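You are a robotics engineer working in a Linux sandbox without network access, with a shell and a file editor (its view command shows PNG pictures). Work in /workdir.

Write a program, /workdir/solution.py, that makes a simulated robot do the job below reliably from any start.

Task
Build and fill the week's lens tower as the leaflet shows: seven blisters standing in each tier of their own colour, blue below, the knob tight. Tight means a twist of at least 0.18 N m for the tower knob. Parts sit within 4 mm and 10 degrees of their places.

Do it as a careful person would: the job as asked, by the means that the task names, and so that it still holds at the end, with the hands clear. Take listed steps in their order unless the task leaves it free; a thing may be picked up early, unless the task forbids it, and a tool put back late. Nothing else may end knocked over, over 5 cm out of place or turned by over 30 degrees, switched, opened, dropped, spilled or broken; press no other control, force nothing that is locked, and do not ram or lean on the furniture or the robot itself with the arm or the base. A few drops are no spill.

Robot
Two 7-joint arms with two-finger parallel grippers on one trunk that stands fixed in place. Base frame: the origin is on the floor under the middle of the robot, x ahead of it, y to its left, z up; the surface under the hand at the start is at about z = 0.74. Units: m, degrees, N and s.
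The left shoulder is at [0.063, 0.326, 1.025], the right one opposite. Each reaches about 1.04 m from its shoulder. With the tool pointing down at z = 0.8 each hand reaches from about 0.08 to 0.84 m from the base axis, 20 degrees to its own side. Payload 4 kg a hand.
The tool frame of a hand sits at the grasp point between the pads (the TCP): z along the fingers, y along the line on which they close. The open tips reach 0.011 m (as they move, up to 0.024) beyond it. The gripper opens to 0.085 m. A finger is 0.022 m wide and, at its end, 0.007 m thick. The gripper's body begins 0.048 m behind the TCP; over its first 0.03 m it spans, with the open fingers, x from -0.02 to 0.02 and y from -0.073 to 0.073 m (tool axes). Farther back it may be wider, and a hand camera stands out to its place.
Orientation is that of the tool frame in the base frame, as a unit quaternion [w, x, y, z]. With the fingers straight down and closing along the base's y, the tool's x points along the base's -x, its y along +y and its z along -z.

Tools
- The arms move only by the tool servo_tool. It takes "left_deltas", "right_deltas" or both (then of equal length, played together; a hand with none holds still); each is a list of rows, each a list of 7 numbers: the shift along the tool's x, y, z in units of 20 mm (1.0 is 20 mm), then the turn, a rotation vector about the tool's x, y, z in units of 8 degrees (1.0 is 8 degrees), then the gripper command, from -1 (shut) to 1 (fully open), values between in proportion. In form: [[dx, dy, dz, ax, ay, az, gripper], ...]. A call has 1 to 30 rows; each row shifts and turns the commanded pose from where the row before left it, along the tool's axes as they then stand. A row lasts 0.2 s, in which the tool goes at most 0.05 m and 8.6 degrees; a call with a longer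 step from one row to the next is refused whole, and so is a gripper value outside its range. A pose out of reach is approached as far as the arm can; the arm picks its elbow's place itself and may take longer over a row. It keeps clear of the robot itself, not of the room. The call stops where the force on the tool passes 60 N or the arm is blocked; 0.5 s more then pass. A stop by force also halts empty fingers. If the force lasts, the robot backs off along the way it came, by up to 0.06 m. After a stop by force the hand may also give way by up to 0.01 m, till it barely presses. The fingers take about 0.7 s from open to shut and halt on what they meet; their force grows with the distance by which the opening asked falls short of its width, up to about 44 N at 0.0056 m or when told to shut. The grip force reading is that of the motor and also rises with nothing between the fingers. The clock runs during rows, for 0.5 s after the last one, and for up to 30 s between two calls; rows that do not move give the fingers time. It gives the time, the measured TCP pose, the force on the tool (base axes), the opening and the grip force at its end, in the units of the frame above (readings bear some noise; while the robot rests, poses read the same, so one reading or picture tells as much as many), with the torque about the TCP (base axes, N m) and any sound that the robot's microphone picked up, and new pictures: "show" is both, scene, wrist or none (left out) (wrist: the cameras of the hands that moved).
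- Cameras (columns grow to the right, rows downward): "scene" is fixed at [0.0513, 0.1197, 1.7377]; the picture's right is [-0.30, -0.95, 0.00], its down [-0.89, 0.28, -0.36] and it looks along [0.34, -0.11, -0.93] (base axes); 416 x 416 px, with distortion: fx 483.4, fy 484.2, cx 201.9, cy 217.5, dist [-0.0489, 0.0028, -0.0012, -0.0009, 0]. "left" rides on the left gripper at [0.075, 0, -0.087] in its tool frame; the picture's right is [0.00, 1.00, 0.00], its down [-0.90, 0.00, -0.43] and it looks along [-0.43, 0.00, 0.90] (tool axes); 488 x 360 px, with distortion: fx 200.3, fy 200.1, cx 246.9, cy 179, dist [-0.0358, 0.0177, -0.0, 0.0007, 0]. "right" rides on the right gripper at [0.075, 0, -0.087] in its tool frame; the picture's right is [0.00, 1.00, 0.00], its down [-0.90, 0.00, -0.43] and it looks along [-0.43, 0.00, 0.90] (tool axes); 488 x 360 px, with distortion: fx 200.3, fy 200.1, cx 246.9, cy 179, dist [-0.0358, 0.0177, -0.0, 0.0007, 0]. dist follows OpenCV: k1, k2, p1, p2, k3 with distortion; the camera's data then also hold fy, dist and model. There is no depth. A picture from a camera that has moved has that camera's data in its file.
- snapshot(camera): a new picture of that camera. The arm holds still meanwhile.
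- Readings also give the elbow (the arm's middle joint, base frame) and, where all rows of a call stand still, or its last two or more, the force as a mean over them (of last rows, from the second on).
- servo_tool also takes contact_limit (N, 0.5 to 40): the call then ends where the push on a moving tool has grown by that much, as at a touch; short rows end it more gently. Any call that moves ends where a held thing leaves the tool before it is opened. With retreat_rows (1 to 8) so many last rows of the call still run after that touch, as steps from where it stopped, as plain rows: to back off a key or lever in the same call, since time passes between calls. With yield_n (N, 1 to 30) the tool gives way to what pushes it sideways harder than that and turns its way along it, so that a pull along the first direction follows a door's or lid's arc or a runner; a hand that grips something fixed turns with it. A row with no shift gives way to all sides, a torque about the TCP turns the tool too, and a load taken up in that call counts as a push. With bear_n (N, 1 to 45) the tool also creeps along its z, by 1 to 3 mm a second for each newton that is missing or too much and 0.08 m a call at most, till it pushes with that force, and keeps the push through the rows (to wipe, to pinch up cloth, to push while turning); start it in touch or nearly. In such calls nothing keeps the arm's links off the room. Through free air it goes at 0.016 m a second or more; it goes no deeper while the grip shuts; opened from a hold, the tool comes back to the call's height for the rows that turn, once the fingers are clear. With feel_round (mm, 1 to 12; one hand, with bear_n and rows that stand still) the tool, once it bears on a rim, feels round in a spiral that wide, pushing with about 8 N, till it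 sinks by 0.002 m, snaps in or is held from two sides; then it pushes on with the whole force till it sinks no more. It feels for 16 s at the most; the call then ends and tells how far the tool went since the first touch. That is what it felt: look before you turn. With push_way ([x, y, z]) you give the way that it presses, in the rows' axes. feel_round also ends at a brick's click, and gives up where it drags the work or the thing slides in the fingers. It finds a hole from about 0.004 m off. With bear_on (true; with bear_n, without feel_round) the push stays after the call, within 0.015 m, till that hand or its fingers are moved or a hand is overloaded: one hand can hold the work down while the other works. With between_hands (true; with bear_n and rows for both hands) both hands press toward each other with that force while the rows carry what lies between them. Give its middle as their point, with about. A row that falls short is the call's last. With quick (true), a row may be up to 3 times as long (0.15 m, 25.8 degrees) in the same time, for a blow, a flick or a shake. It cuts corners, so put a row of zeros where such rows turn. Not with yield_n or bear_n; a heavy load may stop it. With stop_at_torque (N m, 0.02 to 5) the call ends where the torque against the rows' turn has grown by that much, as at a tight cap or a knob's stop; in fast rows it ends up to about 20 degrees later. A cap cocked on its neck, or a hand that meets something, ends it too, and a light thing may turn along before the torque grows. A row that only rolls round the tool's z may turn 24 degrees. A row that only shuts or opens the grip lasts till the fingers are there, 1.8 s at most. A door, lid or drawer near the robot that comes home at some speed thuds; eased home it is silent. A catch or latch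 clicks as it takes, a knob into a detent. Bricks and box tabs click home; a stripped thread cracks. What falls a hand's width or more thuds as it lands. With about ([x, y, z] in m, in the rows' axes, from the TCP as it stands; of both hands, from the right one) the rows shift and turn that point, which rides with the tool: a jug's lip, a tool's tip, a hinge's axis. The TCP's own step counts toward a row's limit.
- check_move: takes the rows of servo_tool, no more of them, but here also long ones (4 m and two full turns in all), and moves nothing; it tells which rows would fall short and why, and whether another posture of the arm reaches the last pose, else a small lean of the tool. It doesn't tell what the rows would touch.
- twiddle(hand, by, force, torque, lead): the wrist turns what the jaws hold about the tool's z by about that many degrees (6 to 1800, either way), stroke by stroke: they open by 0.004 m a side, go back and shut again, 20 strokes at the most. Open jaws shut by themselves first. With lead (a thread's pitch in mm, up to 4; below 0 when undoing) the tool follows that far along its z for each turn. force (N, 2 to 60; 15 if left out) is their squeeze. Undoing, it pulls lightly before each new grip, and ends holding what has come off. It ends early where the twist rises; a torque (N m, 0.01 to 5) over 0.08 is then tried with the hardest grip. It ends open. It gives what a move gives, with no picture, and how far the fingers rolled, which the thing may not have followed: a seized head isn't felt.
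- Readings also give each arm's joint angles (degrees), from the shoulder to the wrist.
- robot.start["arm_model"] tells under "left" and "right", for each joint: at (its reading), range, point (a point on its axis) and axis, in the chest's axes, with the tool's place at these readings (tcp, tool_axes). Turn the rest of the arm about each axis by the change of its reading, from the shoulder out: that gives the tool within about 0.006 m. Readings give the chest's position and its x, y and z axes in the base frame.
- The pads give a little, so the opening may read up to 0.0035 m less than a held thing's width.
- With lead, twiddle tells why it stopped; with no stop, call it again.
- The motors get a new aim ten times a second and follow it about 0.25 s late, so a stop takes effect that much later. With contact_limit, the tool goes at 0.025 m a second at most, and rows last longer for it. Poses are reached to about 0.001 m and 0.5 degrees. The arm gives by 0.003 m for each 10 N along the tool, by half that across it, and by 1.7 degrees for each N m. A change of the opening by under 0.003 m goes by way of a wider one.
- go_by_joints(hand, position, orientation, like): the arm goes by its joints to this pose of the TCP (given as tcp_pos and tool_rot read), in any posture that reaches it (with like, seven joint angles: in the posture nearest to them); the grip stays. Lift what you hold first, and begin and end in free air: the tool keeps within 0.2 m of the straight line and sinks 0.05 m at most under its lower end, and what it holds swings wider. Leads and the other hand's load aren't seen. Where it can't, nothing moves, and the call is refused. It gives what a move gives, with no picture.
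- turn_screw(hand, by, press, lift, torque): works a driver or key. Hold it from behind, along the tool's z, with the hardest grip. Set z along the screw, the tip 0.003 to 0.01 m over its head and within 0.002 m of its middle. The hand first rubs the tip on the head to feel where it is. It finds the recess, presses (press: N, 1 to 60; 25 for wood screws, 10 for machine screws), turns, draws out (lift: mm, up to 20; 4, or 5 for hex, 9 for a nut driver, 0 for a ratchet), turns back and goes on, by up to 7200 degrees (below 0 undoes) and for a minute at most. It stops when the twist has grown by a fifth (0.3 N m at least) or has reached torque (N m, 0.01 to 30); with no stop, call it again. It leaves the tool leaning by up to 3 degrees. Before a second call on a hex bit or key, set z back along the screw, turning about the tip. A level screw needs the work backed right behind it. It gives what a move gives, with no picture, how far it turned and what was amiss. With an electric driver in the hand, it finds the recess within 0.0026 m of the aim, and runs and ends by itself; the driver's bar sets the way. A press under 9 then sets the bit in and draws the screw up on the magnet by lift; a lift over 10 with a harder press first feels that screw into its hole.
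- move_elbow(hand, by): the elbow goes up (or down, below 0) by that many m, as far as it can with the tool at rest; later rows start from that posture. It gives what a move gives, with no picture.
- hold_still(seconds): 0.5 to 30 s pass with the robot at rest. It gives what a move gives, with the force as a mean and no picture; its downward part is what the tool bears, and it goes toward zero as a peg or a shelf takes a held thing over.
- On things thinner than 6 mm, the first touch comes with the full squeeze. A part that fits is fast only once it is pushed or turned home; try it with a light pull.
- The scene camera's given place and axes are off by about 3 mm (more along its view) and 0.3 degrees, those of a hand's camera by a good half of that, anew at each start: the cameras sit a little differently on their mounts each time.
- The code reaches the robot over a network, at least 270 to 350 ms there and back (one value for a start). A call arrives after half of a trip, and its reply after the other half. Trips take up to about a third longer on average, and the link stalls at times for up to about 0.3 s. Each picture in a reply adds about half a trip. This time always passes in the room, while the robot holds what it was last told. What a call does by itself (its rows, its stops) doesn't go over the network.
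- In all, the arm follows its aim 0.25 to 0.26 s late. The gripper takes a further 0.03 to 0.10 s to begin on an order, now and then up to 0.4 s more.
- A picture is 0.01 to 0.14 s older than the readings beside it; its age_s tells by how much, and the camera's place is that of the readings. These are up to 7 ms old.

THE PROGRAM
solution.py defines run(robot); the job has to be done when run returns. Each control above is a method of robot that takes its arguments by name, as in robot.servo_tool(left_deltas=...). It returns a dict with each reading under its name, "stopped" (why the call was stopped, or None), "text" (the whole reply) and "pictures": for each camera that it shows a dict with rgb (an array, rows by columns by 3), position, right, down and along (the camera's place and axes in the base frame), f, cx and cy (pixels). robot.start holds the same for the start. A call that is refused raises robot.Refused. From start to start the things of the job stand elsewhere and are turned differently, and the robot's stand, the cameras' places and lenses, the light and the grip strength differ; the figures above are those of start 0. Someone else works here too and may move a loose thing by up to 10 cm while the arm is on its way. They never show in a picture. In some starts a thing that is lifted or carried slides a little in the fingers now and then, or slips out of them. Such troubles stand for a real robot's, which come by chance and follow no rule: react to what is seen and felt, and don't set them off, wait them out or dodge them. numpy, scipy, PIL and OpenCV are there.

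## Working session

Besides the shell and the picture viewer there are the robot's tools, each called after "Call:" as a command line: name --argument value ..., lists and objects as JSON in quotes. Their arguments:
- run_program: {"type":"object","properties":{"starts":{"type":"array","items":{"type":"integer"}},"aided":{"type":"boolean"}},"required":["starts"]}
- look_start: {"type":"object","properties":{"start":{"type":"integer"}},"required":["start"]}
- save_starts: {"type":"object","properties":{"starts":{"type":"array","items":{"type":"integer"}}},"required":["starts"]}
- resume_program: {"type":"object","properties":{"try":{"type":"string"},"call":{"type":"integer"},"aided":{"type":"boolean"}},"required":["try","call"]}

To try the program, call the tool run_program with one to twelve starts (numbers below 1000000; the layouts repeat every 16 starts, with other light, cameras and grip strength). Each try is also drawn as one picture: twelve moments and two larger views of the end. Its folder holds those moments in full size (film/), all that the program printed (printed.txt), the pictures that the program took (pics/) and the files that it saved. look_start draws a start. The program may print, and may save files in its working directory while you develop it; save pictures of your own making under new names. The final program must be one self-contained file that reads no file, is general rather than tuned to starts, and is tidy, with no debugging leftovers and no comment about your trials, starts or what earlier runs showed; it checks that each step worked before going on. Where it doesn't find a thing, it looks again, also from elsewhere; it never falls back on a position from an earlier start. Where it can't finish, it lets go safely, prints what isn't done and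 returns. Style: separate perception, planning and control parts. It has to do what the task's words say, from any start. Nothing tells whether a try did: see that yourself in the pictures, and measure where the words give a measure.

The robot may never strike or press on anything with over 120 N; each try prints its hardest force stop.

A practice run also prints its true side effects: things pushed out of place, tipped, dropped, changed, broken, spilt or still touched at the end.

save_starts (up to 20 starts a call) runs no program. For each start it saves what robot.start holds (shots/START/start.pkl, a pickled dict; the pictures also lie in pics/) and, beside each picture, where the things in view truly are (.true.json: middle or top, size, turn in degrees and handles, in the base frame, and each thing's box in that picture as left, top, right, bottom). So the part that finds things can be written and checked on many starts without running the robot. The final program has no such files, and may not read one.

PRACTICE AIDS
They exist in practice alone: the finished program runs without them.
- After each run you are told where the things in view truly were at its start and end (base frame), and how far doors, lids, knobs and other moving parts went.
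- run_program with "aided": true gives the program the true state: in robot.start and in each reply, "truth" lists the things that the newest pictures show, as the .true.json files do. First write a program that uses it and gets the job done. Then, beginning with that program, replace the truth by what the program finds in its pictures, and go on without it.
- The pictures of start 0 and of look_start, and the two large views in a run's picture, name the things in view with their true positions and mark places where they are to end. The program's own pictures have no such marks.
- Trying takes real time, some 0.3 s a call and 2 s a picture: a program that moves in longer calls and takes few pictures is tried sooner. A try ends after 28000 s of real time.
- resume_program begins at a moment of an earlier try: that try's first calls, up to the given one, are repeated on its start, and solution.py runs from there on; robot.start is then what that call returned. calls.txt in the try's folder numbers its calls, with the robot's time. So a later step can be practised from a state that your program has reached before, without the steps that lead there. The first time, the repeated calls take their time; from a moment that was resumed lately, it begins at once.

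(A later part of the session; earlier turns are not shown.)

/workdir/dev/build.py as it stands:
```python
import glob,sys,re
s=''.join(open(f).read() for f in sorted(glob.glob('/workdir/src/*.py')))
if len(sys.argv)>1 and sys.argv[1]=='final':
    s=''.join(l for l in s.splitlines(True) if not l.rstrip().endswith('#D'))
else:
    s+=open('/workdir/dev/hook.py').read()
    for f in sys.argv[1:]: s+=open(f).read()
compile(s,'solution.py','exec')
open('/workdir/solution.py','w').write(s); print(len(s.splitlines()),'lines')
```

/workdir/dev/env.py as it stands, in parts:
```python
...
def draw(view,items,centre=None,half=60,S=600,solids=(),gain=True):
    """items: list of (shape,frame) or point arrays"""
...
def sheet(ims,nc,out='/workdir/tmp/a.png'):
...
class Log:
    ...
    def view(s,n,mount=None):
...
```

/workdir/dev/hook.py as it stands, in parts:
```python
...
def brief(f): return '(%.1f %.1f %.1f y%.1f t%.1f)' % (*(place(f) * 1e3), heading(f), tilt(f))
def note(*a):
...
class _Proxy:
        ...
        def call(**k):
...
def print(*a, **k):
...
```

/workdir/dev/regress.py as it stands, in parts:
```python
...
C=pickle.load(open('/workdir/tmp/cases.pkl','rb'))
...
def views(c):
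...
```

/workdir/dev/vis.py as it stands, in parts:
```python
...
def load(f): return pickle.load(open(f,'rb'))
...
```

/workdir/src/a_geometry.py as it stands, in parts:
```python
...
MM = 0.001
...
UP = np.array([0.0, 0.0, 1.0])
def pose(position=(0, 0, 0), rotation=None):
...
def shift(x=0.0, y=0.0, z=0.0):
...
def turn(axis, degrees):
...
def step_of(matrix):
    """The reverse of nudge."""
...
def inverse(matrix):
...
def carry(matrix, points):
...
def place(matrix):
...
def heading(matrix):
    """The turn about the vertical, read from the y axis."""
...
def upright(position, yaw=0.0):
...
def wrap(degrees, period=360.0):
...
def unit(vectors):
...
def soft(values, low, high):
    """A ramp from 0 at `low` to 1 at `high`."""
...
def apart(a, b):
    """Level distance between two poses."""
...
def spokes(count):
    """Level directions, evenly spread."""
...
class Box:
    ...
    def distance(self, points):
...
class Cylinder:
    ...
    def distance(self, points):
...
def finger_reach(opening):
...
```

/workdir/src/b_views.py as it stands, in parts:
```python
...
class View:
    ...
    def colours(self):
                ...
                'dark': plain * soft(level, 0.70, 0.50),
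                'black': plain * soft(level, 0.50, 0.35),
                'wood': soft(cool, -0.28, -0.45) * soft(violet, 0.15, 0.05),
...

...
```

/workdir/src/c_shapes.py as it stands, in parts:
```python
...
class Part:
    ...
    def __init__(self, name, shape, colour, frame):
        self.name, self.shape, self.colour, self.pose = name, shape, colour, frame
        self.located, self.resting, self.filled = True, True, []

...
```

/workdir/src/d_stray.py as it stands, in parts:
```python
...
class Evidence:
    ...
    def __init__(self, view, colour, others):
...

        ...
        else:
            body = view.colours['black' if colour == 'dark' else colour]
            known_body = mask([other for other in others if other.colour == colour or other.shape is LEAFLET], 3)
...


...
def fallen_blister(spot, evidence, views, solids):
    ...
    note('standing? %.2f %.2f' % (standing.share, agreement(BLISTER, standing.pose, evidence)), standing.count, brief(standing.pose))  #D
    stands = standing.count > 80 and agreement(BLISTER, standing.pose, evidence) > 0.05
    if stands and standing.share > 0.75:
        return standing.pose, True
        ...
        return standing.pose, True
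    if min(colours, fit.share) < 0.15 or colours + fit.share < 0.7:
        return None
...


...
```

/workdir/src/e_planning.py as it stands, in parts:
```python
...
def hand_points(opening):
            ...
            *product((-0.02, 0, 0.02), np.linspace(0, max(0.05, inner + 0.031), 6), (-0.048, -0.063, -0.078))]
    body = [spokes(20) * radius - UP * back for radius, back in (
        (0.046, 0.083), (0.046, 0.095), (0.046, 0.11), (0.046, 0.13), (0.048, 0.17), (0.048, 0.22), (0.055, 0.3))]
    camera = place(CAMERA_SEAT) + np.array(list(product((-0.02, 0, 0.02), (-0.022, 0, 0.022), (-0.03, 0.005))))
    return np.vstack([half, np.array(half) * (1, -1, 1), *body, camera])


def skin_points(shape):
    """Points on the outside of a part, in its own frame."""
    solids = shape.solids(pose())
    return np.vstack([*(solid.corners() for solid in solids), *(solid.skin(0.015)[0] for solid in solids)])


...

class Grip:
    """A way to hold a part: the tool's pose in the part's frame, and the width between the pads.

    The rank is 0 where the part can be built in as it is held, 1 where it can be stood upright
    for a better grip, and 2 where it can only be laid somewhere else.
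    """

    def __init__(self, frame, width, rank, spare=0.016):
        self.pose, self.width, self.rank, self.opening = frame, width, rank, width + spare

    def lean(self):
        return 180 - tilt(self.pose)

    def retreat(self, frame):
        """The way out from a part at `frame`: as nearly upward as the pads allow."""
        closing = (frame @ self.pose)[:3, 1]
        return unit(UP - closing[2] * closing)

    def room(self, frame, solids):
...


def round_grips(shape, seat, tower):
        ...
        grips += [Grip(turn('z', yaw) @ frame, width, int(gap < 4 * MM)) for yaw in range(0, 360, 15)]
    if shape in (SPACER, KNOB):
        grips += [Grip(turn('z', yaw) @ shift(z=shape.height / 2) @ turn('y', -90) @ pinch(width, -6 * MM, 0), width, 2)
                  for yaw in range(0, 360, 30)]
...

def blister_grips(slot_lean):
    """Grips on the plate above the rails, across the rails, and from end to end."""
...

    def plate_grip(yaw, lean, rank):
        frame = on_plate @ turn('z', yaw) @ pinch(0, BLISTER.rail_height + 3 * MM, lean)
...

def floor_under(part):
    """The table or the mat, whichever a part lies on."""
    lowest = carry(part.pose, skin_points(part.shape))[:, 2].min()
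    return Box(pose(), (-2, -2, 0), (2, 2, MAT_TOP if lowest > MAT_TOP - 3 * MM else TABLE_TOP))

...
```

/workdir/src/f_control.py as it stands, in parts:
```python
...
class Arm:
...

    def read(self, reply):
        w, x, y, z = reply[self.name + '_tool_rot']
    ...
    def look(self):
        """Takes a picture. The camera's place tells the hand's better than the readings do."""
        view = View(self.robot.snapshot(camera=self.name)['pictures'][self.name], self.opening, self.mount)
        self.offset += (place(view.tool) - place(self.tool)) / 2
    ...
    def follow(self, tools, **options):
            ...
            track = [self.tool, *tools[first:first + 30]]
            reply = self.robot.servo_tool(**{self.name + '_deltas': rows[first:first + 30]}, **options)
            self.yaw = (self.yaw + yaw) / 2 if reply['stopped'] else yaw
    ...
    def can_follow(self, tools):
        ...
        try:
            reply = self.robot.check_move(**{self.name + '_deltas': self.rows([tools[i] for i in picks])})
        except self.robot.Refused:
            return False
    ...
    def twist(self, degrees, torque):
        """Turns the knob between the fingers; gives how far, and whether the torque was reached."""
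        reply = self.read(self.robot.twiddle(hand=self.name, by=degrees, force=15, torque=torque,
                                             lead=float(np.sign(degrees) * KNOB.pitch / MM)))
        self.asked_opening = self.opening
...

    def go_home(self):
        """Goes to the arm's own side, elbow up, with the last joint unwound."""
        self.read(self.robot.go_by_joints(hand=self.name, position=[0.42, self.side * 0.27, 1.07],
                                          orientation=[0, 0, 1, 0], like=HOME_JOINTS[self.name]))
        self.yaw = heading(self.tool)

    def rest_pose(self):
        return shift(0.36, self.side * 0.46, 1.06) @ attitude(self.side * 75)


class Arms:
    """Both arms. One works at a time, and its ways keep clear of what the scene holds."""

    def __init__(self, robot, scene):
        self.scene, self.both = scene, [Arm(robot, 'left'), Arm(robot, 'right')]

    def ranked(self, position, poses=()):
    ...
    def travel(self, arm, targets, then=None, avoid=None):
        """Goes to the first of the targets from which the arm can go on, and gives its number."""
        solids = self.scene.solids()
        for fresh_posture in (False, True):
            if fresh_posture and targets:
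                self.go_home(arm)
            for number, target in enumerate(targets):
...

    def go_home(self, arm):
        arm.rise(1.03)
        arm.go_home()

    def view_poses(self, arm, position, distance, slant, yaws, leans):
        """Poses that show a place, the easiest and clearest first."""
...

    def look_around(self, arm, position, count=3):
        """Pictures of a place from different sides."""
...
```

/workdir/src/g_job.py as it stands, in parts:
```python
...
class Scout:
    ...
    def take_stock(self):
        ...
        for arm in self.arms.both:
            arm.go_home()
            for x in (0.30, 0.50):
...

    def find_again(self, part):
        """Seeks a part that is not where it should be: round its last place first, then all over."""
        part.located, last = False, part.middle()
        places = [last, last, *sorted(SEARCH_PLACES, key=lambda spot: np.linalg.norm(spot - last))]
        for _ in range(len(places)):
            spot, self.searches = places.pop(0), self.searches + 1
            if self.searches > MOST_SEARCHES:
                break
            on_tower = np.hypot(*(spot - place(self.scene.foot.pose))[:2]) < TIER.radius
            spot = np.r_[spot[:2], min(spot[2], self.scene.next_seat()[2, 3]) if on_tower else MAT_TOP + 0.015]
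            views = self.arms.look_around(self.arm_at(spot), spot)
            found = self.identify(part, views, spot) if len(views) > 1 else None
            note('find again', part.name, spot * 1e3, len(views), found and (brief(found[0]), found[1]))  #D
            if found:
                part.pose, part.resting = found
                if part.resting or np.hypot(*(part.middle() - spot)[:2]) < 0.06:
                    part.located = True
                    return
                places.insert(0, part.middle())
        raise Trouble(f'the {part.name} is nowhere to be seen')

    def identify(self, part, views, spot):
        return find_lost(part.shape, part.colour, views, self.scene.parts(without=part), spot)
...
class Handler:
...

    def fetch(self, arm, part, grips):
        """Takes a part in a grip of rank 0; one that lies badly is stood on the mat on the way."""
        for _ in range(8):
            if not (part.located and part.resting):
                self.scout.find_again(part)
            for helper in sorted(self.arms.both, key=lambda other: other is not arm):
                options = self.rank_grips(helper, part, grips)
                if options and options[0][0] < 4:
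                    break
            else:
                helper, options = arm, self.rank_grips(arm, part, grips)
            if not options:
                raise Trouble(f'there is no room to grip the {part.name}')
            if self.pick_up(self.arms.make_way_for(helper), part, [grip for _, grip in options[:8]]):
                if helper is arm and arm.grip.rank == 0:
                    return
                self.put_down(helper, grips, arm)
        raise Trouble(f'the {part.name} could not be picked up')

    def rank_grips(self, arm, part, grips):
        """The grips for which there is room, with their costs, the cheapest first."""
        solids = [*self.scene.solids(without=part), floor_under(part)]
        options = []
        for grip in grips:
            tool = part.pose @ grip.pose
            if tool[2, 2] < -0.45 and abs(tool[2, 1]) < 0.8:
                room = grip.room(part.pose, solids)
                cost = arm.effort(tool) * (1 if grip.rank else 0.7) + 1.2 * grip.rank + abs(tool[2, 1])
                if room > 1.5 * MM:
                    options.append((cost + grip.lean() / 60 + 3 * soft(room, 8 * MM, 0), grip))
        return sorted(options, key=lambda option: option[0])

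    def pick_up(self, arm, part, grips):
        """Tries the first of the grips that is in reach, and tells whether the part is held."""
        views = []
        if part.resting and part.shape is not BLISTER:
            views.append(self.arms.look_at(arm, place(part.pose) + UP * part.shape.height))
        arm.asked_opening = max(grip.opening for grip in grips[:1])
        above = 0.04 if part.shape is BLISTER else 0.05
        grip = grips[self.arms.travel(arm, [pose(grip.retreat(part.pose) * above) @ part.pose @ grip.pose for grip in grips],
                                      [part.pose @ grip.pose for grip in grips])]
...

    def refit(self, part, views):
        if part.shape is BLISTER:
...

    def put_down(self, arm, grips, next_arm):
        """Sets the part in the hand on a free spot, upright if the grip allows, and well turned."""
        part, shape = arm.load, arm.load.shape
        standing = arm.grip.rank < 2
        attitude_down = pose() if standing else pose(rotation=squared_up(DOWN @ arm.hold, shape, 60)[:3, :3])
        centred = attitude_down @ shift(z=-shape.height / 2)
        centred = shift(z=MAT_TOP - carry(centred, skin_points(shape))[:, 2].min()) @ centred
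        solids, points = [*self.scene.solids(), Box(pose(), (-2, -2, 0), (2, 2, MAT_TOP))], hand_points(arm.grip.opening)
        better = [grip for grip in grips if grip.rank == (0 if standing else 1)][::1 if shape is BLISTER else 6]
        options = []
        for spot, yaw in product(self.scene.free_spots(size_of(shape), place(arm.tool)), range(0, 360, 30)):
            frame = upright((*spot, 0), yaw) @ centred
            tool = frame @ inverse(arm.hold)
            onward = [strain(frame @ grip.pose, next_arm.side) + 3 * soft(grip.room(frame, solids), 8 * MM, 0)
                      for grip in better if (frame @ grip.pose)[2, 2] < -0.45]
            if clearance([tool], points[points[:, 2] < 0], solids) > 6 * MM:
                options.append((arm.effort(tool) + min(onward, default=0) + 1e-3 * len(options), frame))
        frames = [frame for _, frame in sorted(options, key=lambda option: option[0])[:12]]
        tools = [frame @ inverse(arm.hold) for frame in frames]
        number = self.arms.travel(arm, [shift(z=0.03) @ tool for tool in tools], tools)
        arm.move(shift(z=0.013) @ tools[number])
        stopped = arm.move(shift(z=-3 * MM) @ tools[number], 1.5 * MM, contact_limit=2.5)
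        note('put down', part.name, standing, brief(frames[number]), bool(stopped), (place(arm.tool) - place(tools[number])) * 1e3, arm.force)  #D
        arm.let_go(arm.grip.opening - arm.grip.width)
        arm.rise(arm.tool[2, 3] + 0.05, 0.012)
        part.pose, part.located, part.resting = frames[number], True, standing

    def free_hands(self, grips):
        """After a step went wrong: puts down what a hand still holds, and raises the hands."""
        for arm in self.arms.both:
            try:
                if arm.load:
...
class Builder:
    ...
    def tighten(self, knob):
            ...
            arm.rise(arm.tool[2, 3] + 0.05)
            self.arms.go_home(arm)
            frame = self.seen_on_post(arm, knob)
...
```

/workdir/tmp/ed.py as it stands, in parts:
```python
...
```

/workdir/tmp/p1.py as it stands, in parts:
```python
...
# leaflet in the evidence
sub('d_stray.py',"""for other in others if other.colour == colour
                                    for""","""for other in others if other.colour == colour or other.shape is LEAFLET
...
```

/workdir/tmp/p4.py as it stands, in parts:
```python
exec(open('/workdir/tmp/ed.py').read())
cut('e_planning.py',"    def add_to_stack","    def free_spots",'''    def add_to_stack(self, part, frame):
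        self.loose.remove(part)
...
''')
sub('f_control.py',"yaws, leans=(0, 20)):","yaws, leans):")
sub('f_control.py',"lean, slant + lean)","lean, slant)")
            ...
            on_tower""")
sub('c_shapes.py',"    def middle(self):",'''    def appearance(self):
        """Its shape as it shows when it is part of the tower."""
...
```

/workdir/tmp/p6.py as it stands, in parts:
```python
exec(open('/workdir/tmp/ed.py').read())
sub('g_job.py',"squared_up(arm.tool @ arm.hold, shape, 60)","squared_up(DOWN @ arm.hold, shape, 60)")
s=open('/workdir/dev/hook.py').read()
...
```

```bash
cd /workdir; python dev/regress.py 512 513 645 426 591 661 419 418 675| cut -c1-220
```

```text
512 MISS 024_start15 blue blister p37 [558.  59. 763.] [(([562.,  74., 771.]), '-26.0', '0')]  16s
       standing? 0.88 -0.11 150 (562.2 73.2 748.0 y-27.0 t0.0)
       fallen? 0.06 share 0.16 (556.6 82.4 742.1 y-137.1 t39.2) (560.7 82.6 742.3 y-134.8 t35.6)
       standing? 0.89 -0.11 150 (562.1 73.2 748.0 y-26.6 t0.0)
       fallen? 0.04 share 0.11 (555.1 79.7 751.5 y-141.9 t36.8) (553.9 81.0 751.8 y-147.4 t40.5)
       standing? 0.45 -0.38 150 (570.8 62.5 748.0 y152.9 t0.0)
       fallen? 0.06 share 0.14 (556.5 82.1 742.6 y-139.9 t38.5) (560.0 82.0 742.3 y-136.2 t35.2)
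513 MISS 024_start15 blue blister p40 [558.  59. 763.] [(([562.,  74., 771.]), '-26.0', '0')]  10s
       standing? 0.69 -0.20 150 (561.8 73.2 748.0 y-24.9 t0.0)
       fallen? 0.08 share 0.18 (557.3 79.2 745.4 y-153.0 t30.8) (557.0 78.9 745.9 y-161.9 t30.6)
       standing? 0.68 -0.20 149 (561.7 73.2 748.0 y-25.0 t0.0)
       fallen? 0.06 share 0.26 (549.5 75.7 744.2 y-128.1 t43.1) (550.0 74.8 737.9 y-125.8 t41.4)
645 OFF 024_start5 blue blister p100 [330. 380. 763.] [(([426., 219., 775.]), '0.0', '0')] err 9.5 dtilt 116 (410.9 232.5 794.4 y-44.3 t116.1) False 5s
       standing? 0.66 -0.28 85 (428.0 259.4 748.0 y-179.4 t0.0)
       fallen? 0.50 share 0.34 (410.9 232.5 794.4 y-44.3 t116.1) (408.3 233.2 794.5 y-35.3 t113.8)
426 ok 024_start1 purple tier p73 [472. -41. 763.] [(([ 475., -109.,  765.]), '35.0', '180')] err 1.0 dtilt 0 (474.6 -109.8 781.7 y131.5 t180.0) False 5s
       either way [('0.71', 322, '(474.7 -109.9 781.7 y131.5 t179.5)'), ('0.25', 785, '(474.2 -109.6 761.9 y-45.3 t0.1)')]
       fallen? 0.85 share 0.71 (474.2 -110.1 781.4 y129.0 t178.9) (474.7 -109.9 781.7 y131.5 t179.5)
591 ok 024_start3 blue tier p23 [470.   0. 764.] [(([491., 100., 766.]), '-92.0', '178')] err 2.2 dtilt 2 (490.9 100.1 780.9 y-104.7 t180.0) False 6s
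       either way [('0.93', 253, '(491.0 101.1 780.9 y-104.6 t176.9)'), ('0.28', 623, '(490.8 100.2 760.3 y104.8 t3.0)')]
       fallen? 0.60 share 0.93 (493.9 102.1 779.9 y-105.2 t174.1) (491.0 101.1 780.9 y-104.6 t176.9)
661 ok 024_start6 spacer p96 [ 529. -158.  763.] [(([ 553., -181.,  763.]), '39.0', '90')] err 0.6 dtilt 1 (544.7 -171.2 763.5 y128.3 t90.6) False 4s
       either way [('0.97', 164, '(544.7 -171.2 763.5 y128.3 t90.6)'), ('0.92', 190, '(560.9 -191.5 763.2 y-51.9 t89.3)')]
       fallen? 0.82 share 0.97 (544.9 -170.5 765.4 y124.2 t97.0) (544.7 -171.2 763.5 y128.3 t90.6)
419 ok-none 023_start4 knob p101 [288. -45. 763.] []  12s
       recognise Knob 1 score 0.48 share 0.79 (284.8 -43.9 746.4 y0.3 t17.5)
       either way [('0.74', 151, '(287.2 -44.6 748.2 y0.2 t3.4)'), ('0.70', 149, '(288.8 -44.5 766.6 y-179.7 t174.0)')]
       fallen? -0.10 share 0.74 (284.8 -43.9 746.4 y0.3 t17.5) (287.2 -44.6 748.2 y0.2 t3.4)
       either way [('0.00', 178, '(145.8 -2.7 794.9 y140.9 t168.9)'), ('0.00', 179, '(142.2 -1.8 776.8 y-39.1 t11.4)')]
       fallen? 1.00 share 0.00 (145.7 -2.6 795.0 y140.9 t168.7) (142.2 -1.8 776.8 y-39.1 t11.4)
       either way [('0.00', 179, '(153.5 -1.5 778.7 y-165.3 t10.5)'), ('0.00', 177, '(156.6 -2.8 796.9 y14.7 t169.5)')]
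       fallen? 1.00 share 0.00 (153.5 -1.5 778.8 y-165.3 t10.5) (153.5 -1.5 778.7 y-165.3 t10.5)
       either way [('0.00', 180, '(148.1 2.4 768.1 y-51.4 t8.1)'), ('0.00', 177, '(151.0 0.8 786.3 y128.5 t170.3)')]
       fallen? 0.99 share 0.00 (148.3 1.8 768.0 y-51.5 t9.3) (148.1 2.4 768.1 y-51.4 t8.1)
418 ok? 023_start4 lid p91 [284.  60. 763.] [] err 999.0 dtilt 0 (285.0 58.9 748.0 y-0.0 t0.0) True 1s
       recognise Lid 1 score 0.79 share 0.57 (284.1 59.2 748.0 y-0.0 t0.0)
       either way [('0.85', 354, '(284.8 58.7 750.0 y-0.0 t1.0)'), ('0.78', 336, '(284.6 59.0 754.2 y-180.0 t179.4)')]
       fallen? 0.98 share 0.85 (284.1 59.2 748.0 y-0.0 t0.0) (284.8 58.7 750.0 y-0.0 t1.0)
675 ok 024_start7 blue blister p32 [556.  12. 763.] [(([563.,  31., 771.]), '-23.0', '0')] err 0.8 dtilt 0 (563.0 31.8 748.0 y-25.2 t0.0) True 4s
       standing? 0.87 0.39 147 (563.0 31.8 748.0 y-25.2 t0.0)
Counter({'ok': 4, 'MISS': 2, 'OFF': 1, 'ok-none': 1, 'ok?': 1})
```

```bash
cd /workdir; cat > tmp/q4.py <<'E'
import sys; sys.path.insert(0,'/workdir/dev')
from regress import *
ims=[]
for i,t in ((419,np.array([.287,-.0445,.760])),(512,np.array([.562,.074,.765]))):
    c=C[i]
    for v in views(c):
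        red, green, blue = cv2.split(np.log(cv2.GaussianBlur(v.rgb, (0, 0), 0.6) + 0.04))
        cool=blue-red; vio=(red+blue)/2-green; p=v.project(t).astype(int); w=8 if i==419 else 3; S=np.s_[p[1]-w:p[1]+w,p[0]-w:p[0]+w]
        print('cool',np.percentile(cool[S],[10,50,90]),'vio',np.percentile(vio[S],[10,50,90]),'lev',np.exp(np.percentile(green[S],[10,50,90])))
        ims.append(draw(v,[t],t,half=40,S=300))
sheet(ims,3)
E
python tmp/q4.py
```

```text
cool [-0.16 -0.13 -0.11] vio [-0.04 -0.03 -0.02] lev [0.51 0.55 0.57]
cool [-0.18 -0.16 -0.14] vio [-0.05 -0.04 -0.03] lev [0.39 0.43 0.46]
cool [-0.11 -0.1  -0.09] vio [-0.04 -0.03 -0.02] lev [0.52 0.7  0.81]
cool [-0.19  0.04  0.2 ] vio [-0.12 -0.09 -0.05] lev [0.46 0.49 0.53]
cool [0.29 0.41 0.53] vio [-0.19 -0.16 -0.13] lev [0.3  0.35 0.37]
cool [-0.43 -0.32 -0.2 ] vio [-0.07 -0.05 -0.05] lev [0.46 0.52 0.75]
```

View /workdir/tmp/a.png

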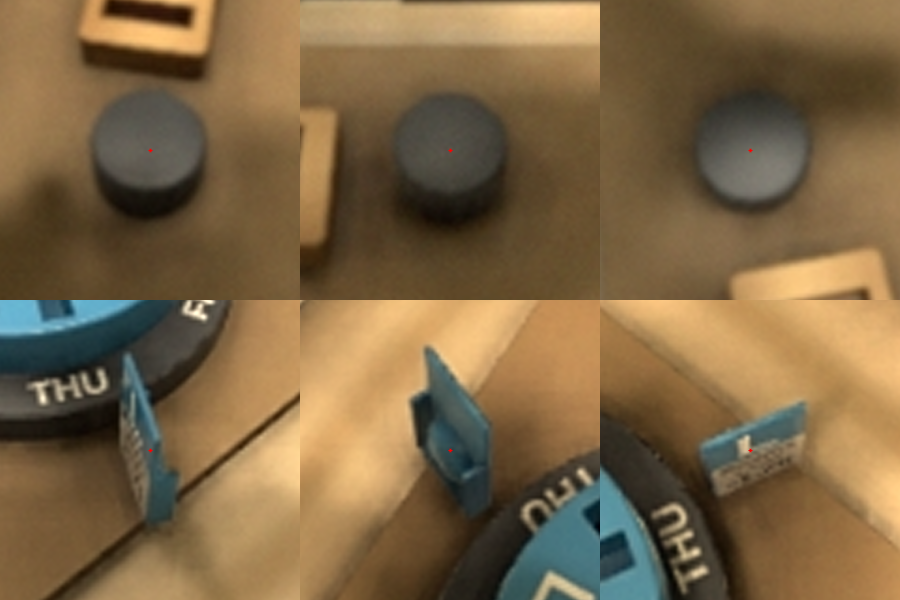

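```bash
cd /workdir; python - <<'E'
import sys; sys.path.insert(0,'/workdir/tmp')
from ed import *
sub('b_views.py',"'black': plain * soft(level, 0.50, 0.35),","'grey': plain * soft(level, 0.90, 0.65),")
sub('d_stray.py',"view.colours['black' if colour == 'dark' else colour]","view.colours['grey' if colour == 'dark' else colour]")
sub('d_stray.py','''    stands = standing.count > 80 and agreement(BLISTER, standing.pose, evidence) > 0.05
''','''    stands = (standing.count > 80 and agreement(BLISTER, standing.pose, evidence) > 0.6 - 1.2 * standing.share
              and all(solid.distance(carry(standing.pose, UP * 0.02)) > 0 for solid in solids))
''')
sub('d_stray.py',"if min(colours, fit.share) < 0.15 or colours + fit.share < 0.7:","if colours < 0.15 or fit.share < 0.25 or colours + fit.share < 0.75:")
# hand model
cut('e_planning.py','''    body = [spokes(20) * radius''','def skin_points','''    body = [spokes(20) * radius - UP * back for radius, back in (
        (0.046, 0.083), (0.046, 0.095), (0.046, 0.11), (0.048, 0.125), (0.058, 0.14), (0.058, 0.16),
        (0.058, 0.18), (0.052, 0.21), (0.052, 0.25), (0.058, 0.3))]
    camera = place(CAMERA_SEAT) + np.array(list(product((-0.02, 0, 0.02), (-0.022, 0, 0.022), (-0.03, 0.005))))
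    bulge = list(product((0.045, 0.06, 0.075), np.linspace(-0.048, 0.048, 7), (-0.14, -0.16, -0.18)))
    return np.vstack([half, np.array(half) * (1, -1, 1), *body, camera, bulge])


''')
cut('e_planning.py','class Grip:','    def lean(self)','''class Grip:
    """A way to hold a part: the tool's pose in the part's frame, and the width between the pads.

    The rank is 0 where the part can be built in as it is held, 1 where it can be stood upright
    for a better grip, and 2 or more where it can only be laid down some other way.
    `laid` is the part's attitude when it is put down. A part that tips as the fingers shut is
    approached at `pose` and ends up held at `held`.
    """

    def __init__(self, frame, width, rank, spare=0.016, laid=None, held=None):
        self.pose, self.width, self.rank, self.opening = frame, width, rank, width + spare
        self.laid = pose() if laid is None else laid
        self.held, self.tips = frame if held is None else held, held is not None

''')
cut('e_planning.py','''    if shape in (SPACER, KNOB):
        grips +=''','def blister_grips','''    if shape in (TIER, LID):
        return grips + [rim_grip(shape, yaw, roll) for yaw, roll in product(range(0, 360, 20), (0, 180))]
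    for yaw in range(0, 360, 20):
        about, on_side = turn('z', yaw), turn('y', 90) @ turn('z', -yaw)
        grips += [Grip(about @ pinch(width, floor, -45), width, 1),
                  Grip(about @ shift(z=shape.height / 2) @ turn('y', -90) @ pinch(width, -6 * MM, 0), width, 2,
                       laid=on_side),
                  Grip(turned_over(about, shape) @ pinch(width, floor, -45), width, 2, laid=turn('z', 180) @ turn('x', 180) @ on_side)]
    return grips


def rim_grip(shape, yaw, roll, pitch=25):
    """A grip on the rim of a disc that lies on its hub; it is put down on edge, to sink upright."""
    opening, gap = shape.deck + 0.014, shape.height - shape.deck
    level = turn('x', 90) @ turn('y', 90)
    tip = shift(0.003 + (gap - 8.5 * MM) / np.tan(np.radians(pitch)) - shape.radius, 0, 8.5 * MM - gap - shape.deck)
    approach = tip @ turn('y', pitch) @ level @ shift(0, opening / 2, -finger_reach(opening))
    held = shift(0.014 - shape.radius, 0, -shape.deck / 2) @ level @ shift(z=-finger_reach(shape.deck))
    about = turn('z', yaw) @ turn('x', 180)
    return Grip(about @ approach @ turn('z', roll), shape.deck, 2, 0.014, turn('y', 45) @ turn('z', -yaw),
                about @ held @ turn('z', roll))


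''')
cut('e_planning.py','''    def plate_grip(yaw, lean, rank):''','def floor_under','''    def grip(frame, width, rank, spare):
        flat = squared_up(DOWN @ inverse(frame), BLISTER, 60)
        return Grip(frame, width, rank, spare, pose(rotation=flat[:3, :3]) if rank >= 2 else None)

    def plate_grip(yaw, lean, rank):
        frame = on_plate @ turn('z', yaw) @ pinch(0, BLISTER.rail_height + 3 * MM, lean)
        return grip(frame, BLISTER.plate, rank, 0.014)

    grips = [plate_grip(180, slot_lean, 0)]
    grips += [plate_grip(yaw, lean, 1 + (abs(lean) > 50))
              for yaw, lean in product((0, 180), (0, 20, -20, 35, -35, 48, -48, 90, -90))]
    grips += [grip(turn('z', yaw) @ shallow_pinch(width, 5 * MM, lean, depth), width, 1 + (abs(lean) > 50), 0.011)
              for yaw, lean in product((90, -90), (33, 40, 48, 70, 90, -90))]
    grips += [grip(shift(z=BLISTER.height / 2) @ turn('x', face) @ turn('z', yaw) @ pinch(BLISTER.height, -depth, 0),
                   BLISTER.height, 2.5, 0.011) for face, yaw in product((90, -90), (0, 180))]
    return grips


''')
# control
sub('f_control.py','''    def read(self, reply):''','''    def call(self, control, **arguments):
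        try:
            return getattr(self.robot, control)(**arguments)
        except self.robot.Refused as refusal:
            raise Trouble(f'{control} was refused: {refusal}') from None

    def read(self, reply):''')
sub('f_control.py',"self.robot.snapshot(camera=self.name)","self.call('snapshot', camera=self.name)")
sub('f_control.py',"self.robot.servo_tool(**{","self.call('servo_tool', **{")
sub('f_control.py','''            reply = self.robot.check_move(**{self.name + '_deltas': self.rows([tools[i] for i in picks])})
        except self.robot.Refused:''','''            reply = self.call('check_move', **{self.name + '_deltas': self.rows([tools[i] for i in picks])})
        except Trouble:''')
sub('f_control.py','''self.read(self.robot.twiddle(hand=self.name, by=degrees, force=15, torque=torque,
                                             lead=float(np.sign(degrees) * KNOB.pitch / MM)))''','''self.read(self.call('twiddle', hand=self.name, by=degrees, force=15, torque=torque,
                                    lead=KNOB.pitch / MM))''')
cut('f_control.py','''    def go_home(self):''','    def rest_pose','''    def go_home(self):
        """Goes to the arm's own side, elbow up, with the last joint unwound, if there is a way."""
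        self.rise(1.03)
        for x, y, z in ((0.42, 0.27, 1.07), (0.5, 0.22, 1.14), (0.42, 0.36, 1.12)):
            try:
                self.read(self.call('go_by_joints', hand=self.name, position=[x, self.side * y, z],
                                    orientation=[0, 0, 1, 0], like=HOME_JOINTS[self.name]))
            except Trouble:
                continue
            self.yaw = heading(self.tool)
            return

    def wrist_is_flipped(self):
        return self.joints[5] < 0

''')
sub('f_control.py','''    def go_home(self, arm):
        arm.rise(1.03)
        arm.go_home()

''','')
sub('f_control.py',"                self.go_home(arm)","                arm.go_home()")
sub('f_control.py','''        solids = self.scene.solids()
        for fresh_posture in (False, True):
''','''        solids = [*self.scene.solids(), floor_at(TABLE_TOP)]
        for fresh_posture in (not arm.load and arm.wrist_is_flipped(), True):
''')
sub('g_job.py',"self.arms.go_home(arm)","arm.go_home()")
sub('e_planning.py','''def floor_under(part):''','''def floor_at(height):
    return Box(pose(), (-2, -2, 0), (2, 2, height))


def floor_under(part):''')
sub('e_planning.py',"return Box(pose(), (-2, -2, 0), (2, 2, MAT_TOP if lowest > MAT_TOP - 3 * MM else TABLE_TOP))","return floor_at(MAT_TOP if lowest > MAT_TOP - 3 * MM else TABLE_TOP)")
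cut('f_control.py','    def look_around(',None,'''    def look_around(self, arm, position, earlier=()):
        """Up to three pictures of a place, from sides that are neither alike nor opposite."""
        arm.asked_opening, views = WIDE_OPEN, []

        def differs(yaw, others, by, period):
            return all(abs(wrap(yaw - heading(view.tool), period)) > by for view in others)

        for _ in range(3):
            yaws = [yaw for yaw in range(0, 360, 15) if differs(yaw, views, 50, 360) and differs(yaw, views, 35, 180)]
            best = [yaw for yaw in yaws if differs(yaw, views, 95, 360) and differs(yaw, earlier, 25, 360)]
            try:
                self.travel(arm, [tool for choice in (best, yaws)
                                  for tool in self.view_poses(arm, position, 0.21, 14, choice, (15, 0))[:4]])
            except Trouble:
                break
            views.append(arm.look())
        return views
''')
# job
cut('g_job.py','    def find_again(self, part):','    def identify','''    def find_again(self, part):
        """Seeks a part that is not where it should be: round its last place first, then all over."""
        part.located, last, views = False, part.middle(), []
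        places = [last, last, *sorted(SEARCH_PLACES, key=lambda spot: np.linalg.norm(spot - last))]
        for _ in range(len(places)):
            spot, self.searches = places.pop(0), self.searches + 1
            if self.searches > MOST_SEARCHES:
                break
            on_tower = np.hypot(*(spot - place(self.scene.foot.pose))[:2]) < TIER.radius
            spot = np.r_[spot[:2], min(spot[2], self.scene.next_seat()[2, 3]) if on_tower else MAT_TOP + 0.015]
            views = self.arms.look_around(self.arm_at(spot), spot, views)
            found = self.identify(part, views, spot) if len(views) > 1 else None
            note('find again', part.name, spot * 1e3, len(views), found and (brief(found[0]), found[1]))  #D
            if found:
                part.pose, part.resting = found
                if np.hypot(*(part.middle() - spot)[:2]) < (0.12 if part.resting else 0.06):
                    part.located = True
                    return
                places.insert(0, part.middle())
        raise Trouble(f'the {part.name} is nowhere to be seen')

''')
cut('g_job.py','    def fetch(self','    def refit(self','''    def fetch(self, arm, part, grips):
        """Takes a part in a grip of rank 0; one that lies badly is put down better on the way."""
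        for _ in range(8):
            just_seen = not (part.located and part.resting)
            if just_seen:
                self.scout.find_again(part)
            options = {helper: self.rank_grips(helper, part, grips) for helper in self.arms.both}
            helper = min(options, key=lambda other: min([cost for cost, _ in options[other]], default=99)
                         + 2.5 * (other is not arm))
            if not options[helper]:
                raise Trouble(f'there is no room to grip the {part.name}')
            self.arms.make_way_for(helper)
            if self.pick_up(helper, part, [grip for _, grip in options[helper][:8]], just_seen):
                if helper is arm and arm.grip.rank == 0:
                    return
                self.put_down(helper, grips, arm)
        raise Trouble(f'the {part.name} could not be picked up')

    def rank_grips(self, arm, part, grips):
        """The grips for which there is room, with their costs, the cheapest first."""
        solids = [*self.scene.solids(without=part), floor_under(part)]
        options = []
        for grip in grips:
            tool = part.pose @ grip.pose
            if tool[2, 2] < -0.35 and (abs(tool[2, 1]) < 0.8 or grip.tips):
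                room = grip.room(part.pose, solids)
                cost = arm.effort(tool) * (1 if grip.rank else 0.7) + 1.2 * grip.rank + abs(tool[2, 1])
                if room > 1.5 * MM:
                    options.append((cost + min(grip.lean(), 90) / 60 + 3 * soft(room, 8 * MM, 0), grip))
        return sorted(options, key=lambda option: option[0])

    def pick_up(self, arm, part, grips, just_seen):
        """Tries the first of the grips that is in reach, and tells whether the part is held."""
        views = []
        if part.resting and part.shape is not BLISTER:
            views.append(self.arms.look_at(arm, place(part.pose) + UP * part.shape.height))
        arm.asked_opening = grips[0].opening
        above = 0.04 if part.shape is BLISTER else 0.05
        grip = grips[self.arms.travel(arm, [pose(grip.retreat(part.pose) * above) @ part.pose @ grip.pose for grip in grips],
                                      [part.pose @ grip.pose for grip in grips])]
        frame = self.refit(part, [*views, arm.look()]) if part.resting else None
        if frame is None and not just_seen:
            part.located = False
            return False
        spin = pose()
        if frame is not None:
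            spun, part.pose = wrap(heading(frame) - heading(part.pose)), frame
            if part.shape is not BLISTER:
                spin = turn('z', -spun)
            elif abs(spun) > 30:
                return False
        target, out = part.pose @ spin @ grip.pose, grip.retreat(part.pose @ spin)
        note('grip', part.name, arm.name, 'rank', grip.rank, 'w %.0f lean %.0f' % (grip.width * 1e3, grip.lean()), brief(target))  #D
        arm.asked_opening = grip.opening
        arm.move(pose(out * (above - 5 * MM)) @ target)
        if arm.move(target, 4 * MM if part.resting else 2.5 * MM, contact_limit=4):
            note('touched', (place(arm.tool) - place(target)) * 1e3, arm.force)  #D
            if np.linalg.norm(place(arm.tool) - place(target)) > 4 * MM:
                return self.back_off(arm, part, out)
            arm.move(pose(out * 1.5 * MM) @ arm.tool)
        else:
            arm.settle(target, 0.7 * MM)
        arm.set_opening(0)
        error = place(inverse(arm.tool) @ target)
        note('closed %.1f' % (arm.opening * 1e3), arm.force, error * 1e3)  #D
        if not max(grip.width - 4.5 * MM, grip.width / 2) < arm.opening < grip.width + (12 if grip.tips else 2.5) * MM:
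            arm.set_opening(grip.opening)
            return self.back_off(arm, part, out)
        arm.load, arm.grip, arm.hold = part, grip, shift(error[0], 0, error[2]) @ inverse(spin @ grip.held)
        part.located = False
        self.lift(arm)
        return True

''')
cut('g_job.py','    def put_down(self','    def free_hands','''    def put_down(self, arm, grips, next_arm):
        """Sets the part in the hand on a free spot, as upright as the grip allows, and well turned."""
        part, shape, grip = arm.load, arm.load.shape, arm.grip
        standing = grip.rank < 2
        centred = grip.laid @ shift(z=-shape.height / 2)
        centred = shift(z=MAT_TOP - carry(centred, skin_points(shape))[:, 2].min()) @ centred
        solids, points = [*self.scene.solids(), floor_at(MAT_TOP)], hand_points(grip.opening)
        better = [other for other in grips if other.rank == (0 if standing else 1) and not grip.tips]
        options = []
        for spot, yaw in product(self.scene.free_spots(size_of(shape), place(arm.tool)), range(0, 360, 30)):
            frame = upright((*spot, 0), yaw) @ centred
            tool = frame @ inverse(arm.hold)
            onward = sorted(((strain(frame @ other.pose, next_arm.side), number) for number, other in enumerate(better)
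                             if (frame @ other.pose)[2, 2] < -0.6 and abs((frame @ other.pose)[2, 1]) < 0.3))[:3]
            onward = [cost + 3 * soft(better[number].room(frame, solids), 8 * MM, 0) for cost, number in onward]
            repeats = sum(apart(frame, earlier) < 0.06 and (inverse(earlier) @ frame)[:3, :3].trace() > 2.2
                          for earlier in part.put_down_at)
            if clearance([tool], points[points[:, 2] < 0], solids) > 6 * MM:
                options.append((arm.effort(tool) + min(onward, default=0) + 2 * repeats + 1e-3 * len(options), frame))
        frames = [frame for _, frame in sorted(options, key=lambda option: option[0])[:12]]
        tools = [frame @ inverse(arm.hold) for frame in frames]
        number = self.arms.travel(arm, [shift(z=0.03) @ tool for tool in tools], tools)
        arm.move(shift(z=0.015) @ tools[number])
        stopped = arm.move(shift(z=-(12 if grip.tips else 3) * MM) @ tools[number], 1.5 * MM, contact_limit=2.5)
        note('put down', part.name, standing, brief(frames[number]), bool(stopped), (place(arm.tool) - place(tools[number])) * 1e3, arm.force)  #D
        arm.let_go(grip.opening - grip.width)
        part.pose, part.located, part.resting = frames[number], True, standing
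        part.put_down_at.append(part.pose)
        arm.move(pose(grip.retreat(part.pose) * 0.05) @ arm.tool, 0.012)

''')
sub('c_shapes.py',"self.located, self.resting, self.filled = True, True, []","self.located, self.resting = True, True\n        self.filled, self.put_down_at = [], []")
sub('e_planning.py','''        closing = (frame @ self.pose)[:3, 1]
        return unit(UP - closing[2] * closing)
''','''        tool = frame @ (self.held if self.tips and frame[2, 2] > 0 else self.pose)
        return unit(UP - tool[2, 1] * tool[:3, 1])
''')
E
cat > tmp/q5.py <<'E'
import sys; sys.path.insert(0,'/workdir/dev')
from env import *
import env; env.note=lambda *a:None
for shape in (TIER,LID):
    g=rim_grip(shape,40,0); F=shift(0.5,0.2,MAT_TOP+shape.height)@turn('x',180)
    T=F@g.pose; print(type(shape).__name__,'tool',brief(T),T[:3,2],T[:3,1],'room',g.room(F,[floor_at(MAT_TOP)])*1e3,'min z',carry(T,hand_points(g.opening))[:,2].min()*1e3)
    for s in (1,-1):
        p=carry(inverse(F)@T,(0,s*g.opening/2,finger_reach(g.opening))); print(' tip r,z',np.hypot(*p[:2])*1e3,p[2]*1e3)
    for s in (1,-1):
        p=carry(g.held,(0,s*g.width/2,finger_reach(g.width))); print(' held tip r,z',np.hypot(*p[:2])*1e3,p[2]*1e3)
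    print(' turn',np.degrees(step_of(inverse(g.pose)@g.held)[3:]),step_of(inverse(g.pose)@g.held)[:3]*1e3,'retreat',g.retreat(F))
    print(' laid tool z',(g.laid@g.held)[:3,2],'part z',g.laid[:3,2],'retreat',g.retreat(g.laid))
G=round_grips(KNOB,shift(0.5,0,0.9),[])
for g in G[-6:]:
    print(g.rank,'lean %.0f'%g.lean(),'laid tool z',(g.laid@g.pose)[:3,2],'x',(g.laid@g.pose)[:3,0],'part z',g.laid[:3,2])
E
python tmp/q5.py
```

```text
Tier tool (455.8 237.0 781.7 y-130.0 t115.0) [ 0.69 -0.58 -0.42] [ 0.32 -0.27  0.91] room 3.3577484292642845 min z 749.2495377037069
 tip r,z 29.407289653911718 -5.114464759246096
 tip r,z 43.776310553095506 25.700000000000006
 held tip r,z 45.000000000000014 0.0
 held tip r,z 45.000000000000014 20.0
 turn [-25.  -0.   0.] [  0.   -13.55  -6.53] retreat [-0.69  0.58  0.42]
 laid tool z [ 0.71  0.   -0.71] part z [0.71 0.   0.71] retreat [-0.71 -0.    0.71]
Lid tool (449.2 242.6 775.0 y-130.0 t115.0) [ 0.69 -0.58 -0.42] [ 0.32 -0.27  0.91] room 1.9218166582256613 min z 749.2495377037069
 tip r,z 40.38709706688397 -8.813540166659713
 tip r,z 47.99422577821655 7.499999999999989
 held tip r,z 44.5 0.0
 held tip r,z 44.5 4.0
 turn [-25.  -0.   0.] [  0.   -12.86   3.07] retreat [-0.69  0.58  0.42]
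 laid tool z [ 0.71  0.   -0.71] part z [0.71 0.   0.71] retreat [-0.71 -0.    0.71]
1 lean 45 laid tool z [-0.54  0.45 -0.71] x [-0.54  0.45  0.71] part z [0. 0. 1.]
2 lean 90 laid tool z [ 0. -0. -1.] x [-1.  0.  0.] part z [1. 0. 0.]
2 lean 135 laid tool z [-0.71  0.   -0.71] x [ 0.71 -0.   -0.71] part z [-1.  0. -0.]
1 lean 45 laid tool z [-0.66  0.24 -0.71] x [-0.66  0.24  0.71] part z [0. 0. 1.]
2 lean 90 laid tool z [-0. -0. -1.] x [-1.  0. -0.] part z [1. 0. 0.]
2 lean 135 laid tool z [-0.71  0.   -0.71] x [ 0.71 -0.   -0.71] part z [-1.  0. -0.]
```

```bash
cd /workdir; python - <<'E'
import sys; sys.path.insert(0,'/workdir/tmp')
from ed import *
cut('e_planning.py','''    for yaw in range(0, 360, 20):
        about, on_side''','def rim_grip','''    aslant = pinch(width, floor, -45)
    across = shift(z=shape.height / 2) @ turn('y', -90) @ pinch(width, -6 * MM, 0)
    for yaw in range(0, 360, 20):
        about, back = turn('z', yaw), turn('z', -yaw)
        grips += [Grip(about @ aslant, width, 1),
                  Grip(about @ across, width, 2, laid=turn('y', 90) @ back),
                  Grip(turned_over(about, shape) @ aslant, width, 2, laid=turn('y', -90) @ back)]
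    return grips


''')
E
python tmp/q5.py | tail -3; ls shots; python - <<'E'
import pickle,glob
M={}
for f in glob.glob('/workdir/shots/*/start.pkl'):
    s=pickle.load(open(f,'rb')); M[int(f.split('/')[-2])]=[round(float(x),4) for x in s['left_tcp_pos']]
open('/workdir/dev/which.py','w').write('\n_STARTS = %r\ndef _which(robot): return min(_STARTS, key=lambda k: np.linalg.norm(np.array(_STARTS[k]) - robot.start["left_tcp_pos"]))\n'%M)
print(len(M))
E
cat > dev/flip.py <<'E'

# development: topples a round part on purpose, then lets the program stand it up and thread it
def _topple(self, name):
    part = self.scene.named(name)[0]; shape = part.shape
    grips = round_grips(shape, self.scene.next_seat(), self.scene.foot.solids())
    width = 2 * shape.hub_radius; small = shape.radius < 0.03
    floor = shape.height - 13 * MM if small else shape.deck + 1.5 * MM
    arm = self.arms.make_way_for(self.arms.ranked(place(part.pose))[0])
    mine = [Grip(turn('z', y) @ pinch(width, floor, -45), width, 0, laid=turn('y', -90 if small else -102) @ turn('z', -y)) for y in range(0, 360, 15)]
    if not small:
        mine = [Grip(turn('z', y) @ pinch(width, floor, 45), width, 0, laid=turn('y', 104) @ turn('z', -y)) for y in range(0, 360, 15)]
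    self.handler.fetch(arm, part, mine)
    arm.grip.rank = 2
    self.handler.put_down(arm, [], arm)
    note('TOPPLED', name)
    self.handler.fetch(arm, part, grips)
    note('FETCHED', name)
    arm.look()
    g, arm.grip.rank = arm.grip, 1
    self.handler.put_down(arm, grips, arm); g.rank = 0
    self.scout.find_again(part)
def _steps(self):
    name = ['knob', 'knob', 'lid', 'blue tier', 'knob', 'spacer', 'lid', 'purple tier'][_which(self.arms.both[0].robot) % 8]
    def go():
        try: _topple(self, name)
        except Trouble as t: print(t); self.handler.free_hands([])
    return [('stock', self.scout.take_stock), ('a', go), ('b', go)]
Builder.steps = _steps; _CAP[:] = [600, 1100]
E
python dev/build.py dev/which.py dev/flip.py
```

```text
1 lean 45 laid tool z [-0.66  0.24 -0.71] x [-0.66  0.24  0.71] part z [0. 0. 1.]
2 lean 90 laid tool z [-0. -0. -1.] x [-1.  0. -0.] part z [1. 0. 0.]
2 lean 135 laid tool z [-0.71  0.   -0.71] x [ 0.71 -0.   -0.71] part z [-1.  0.  0.]
0
1
10
11
12
13
14
15
2
3
4
5
6
7
8
9
16
2398 lines
```

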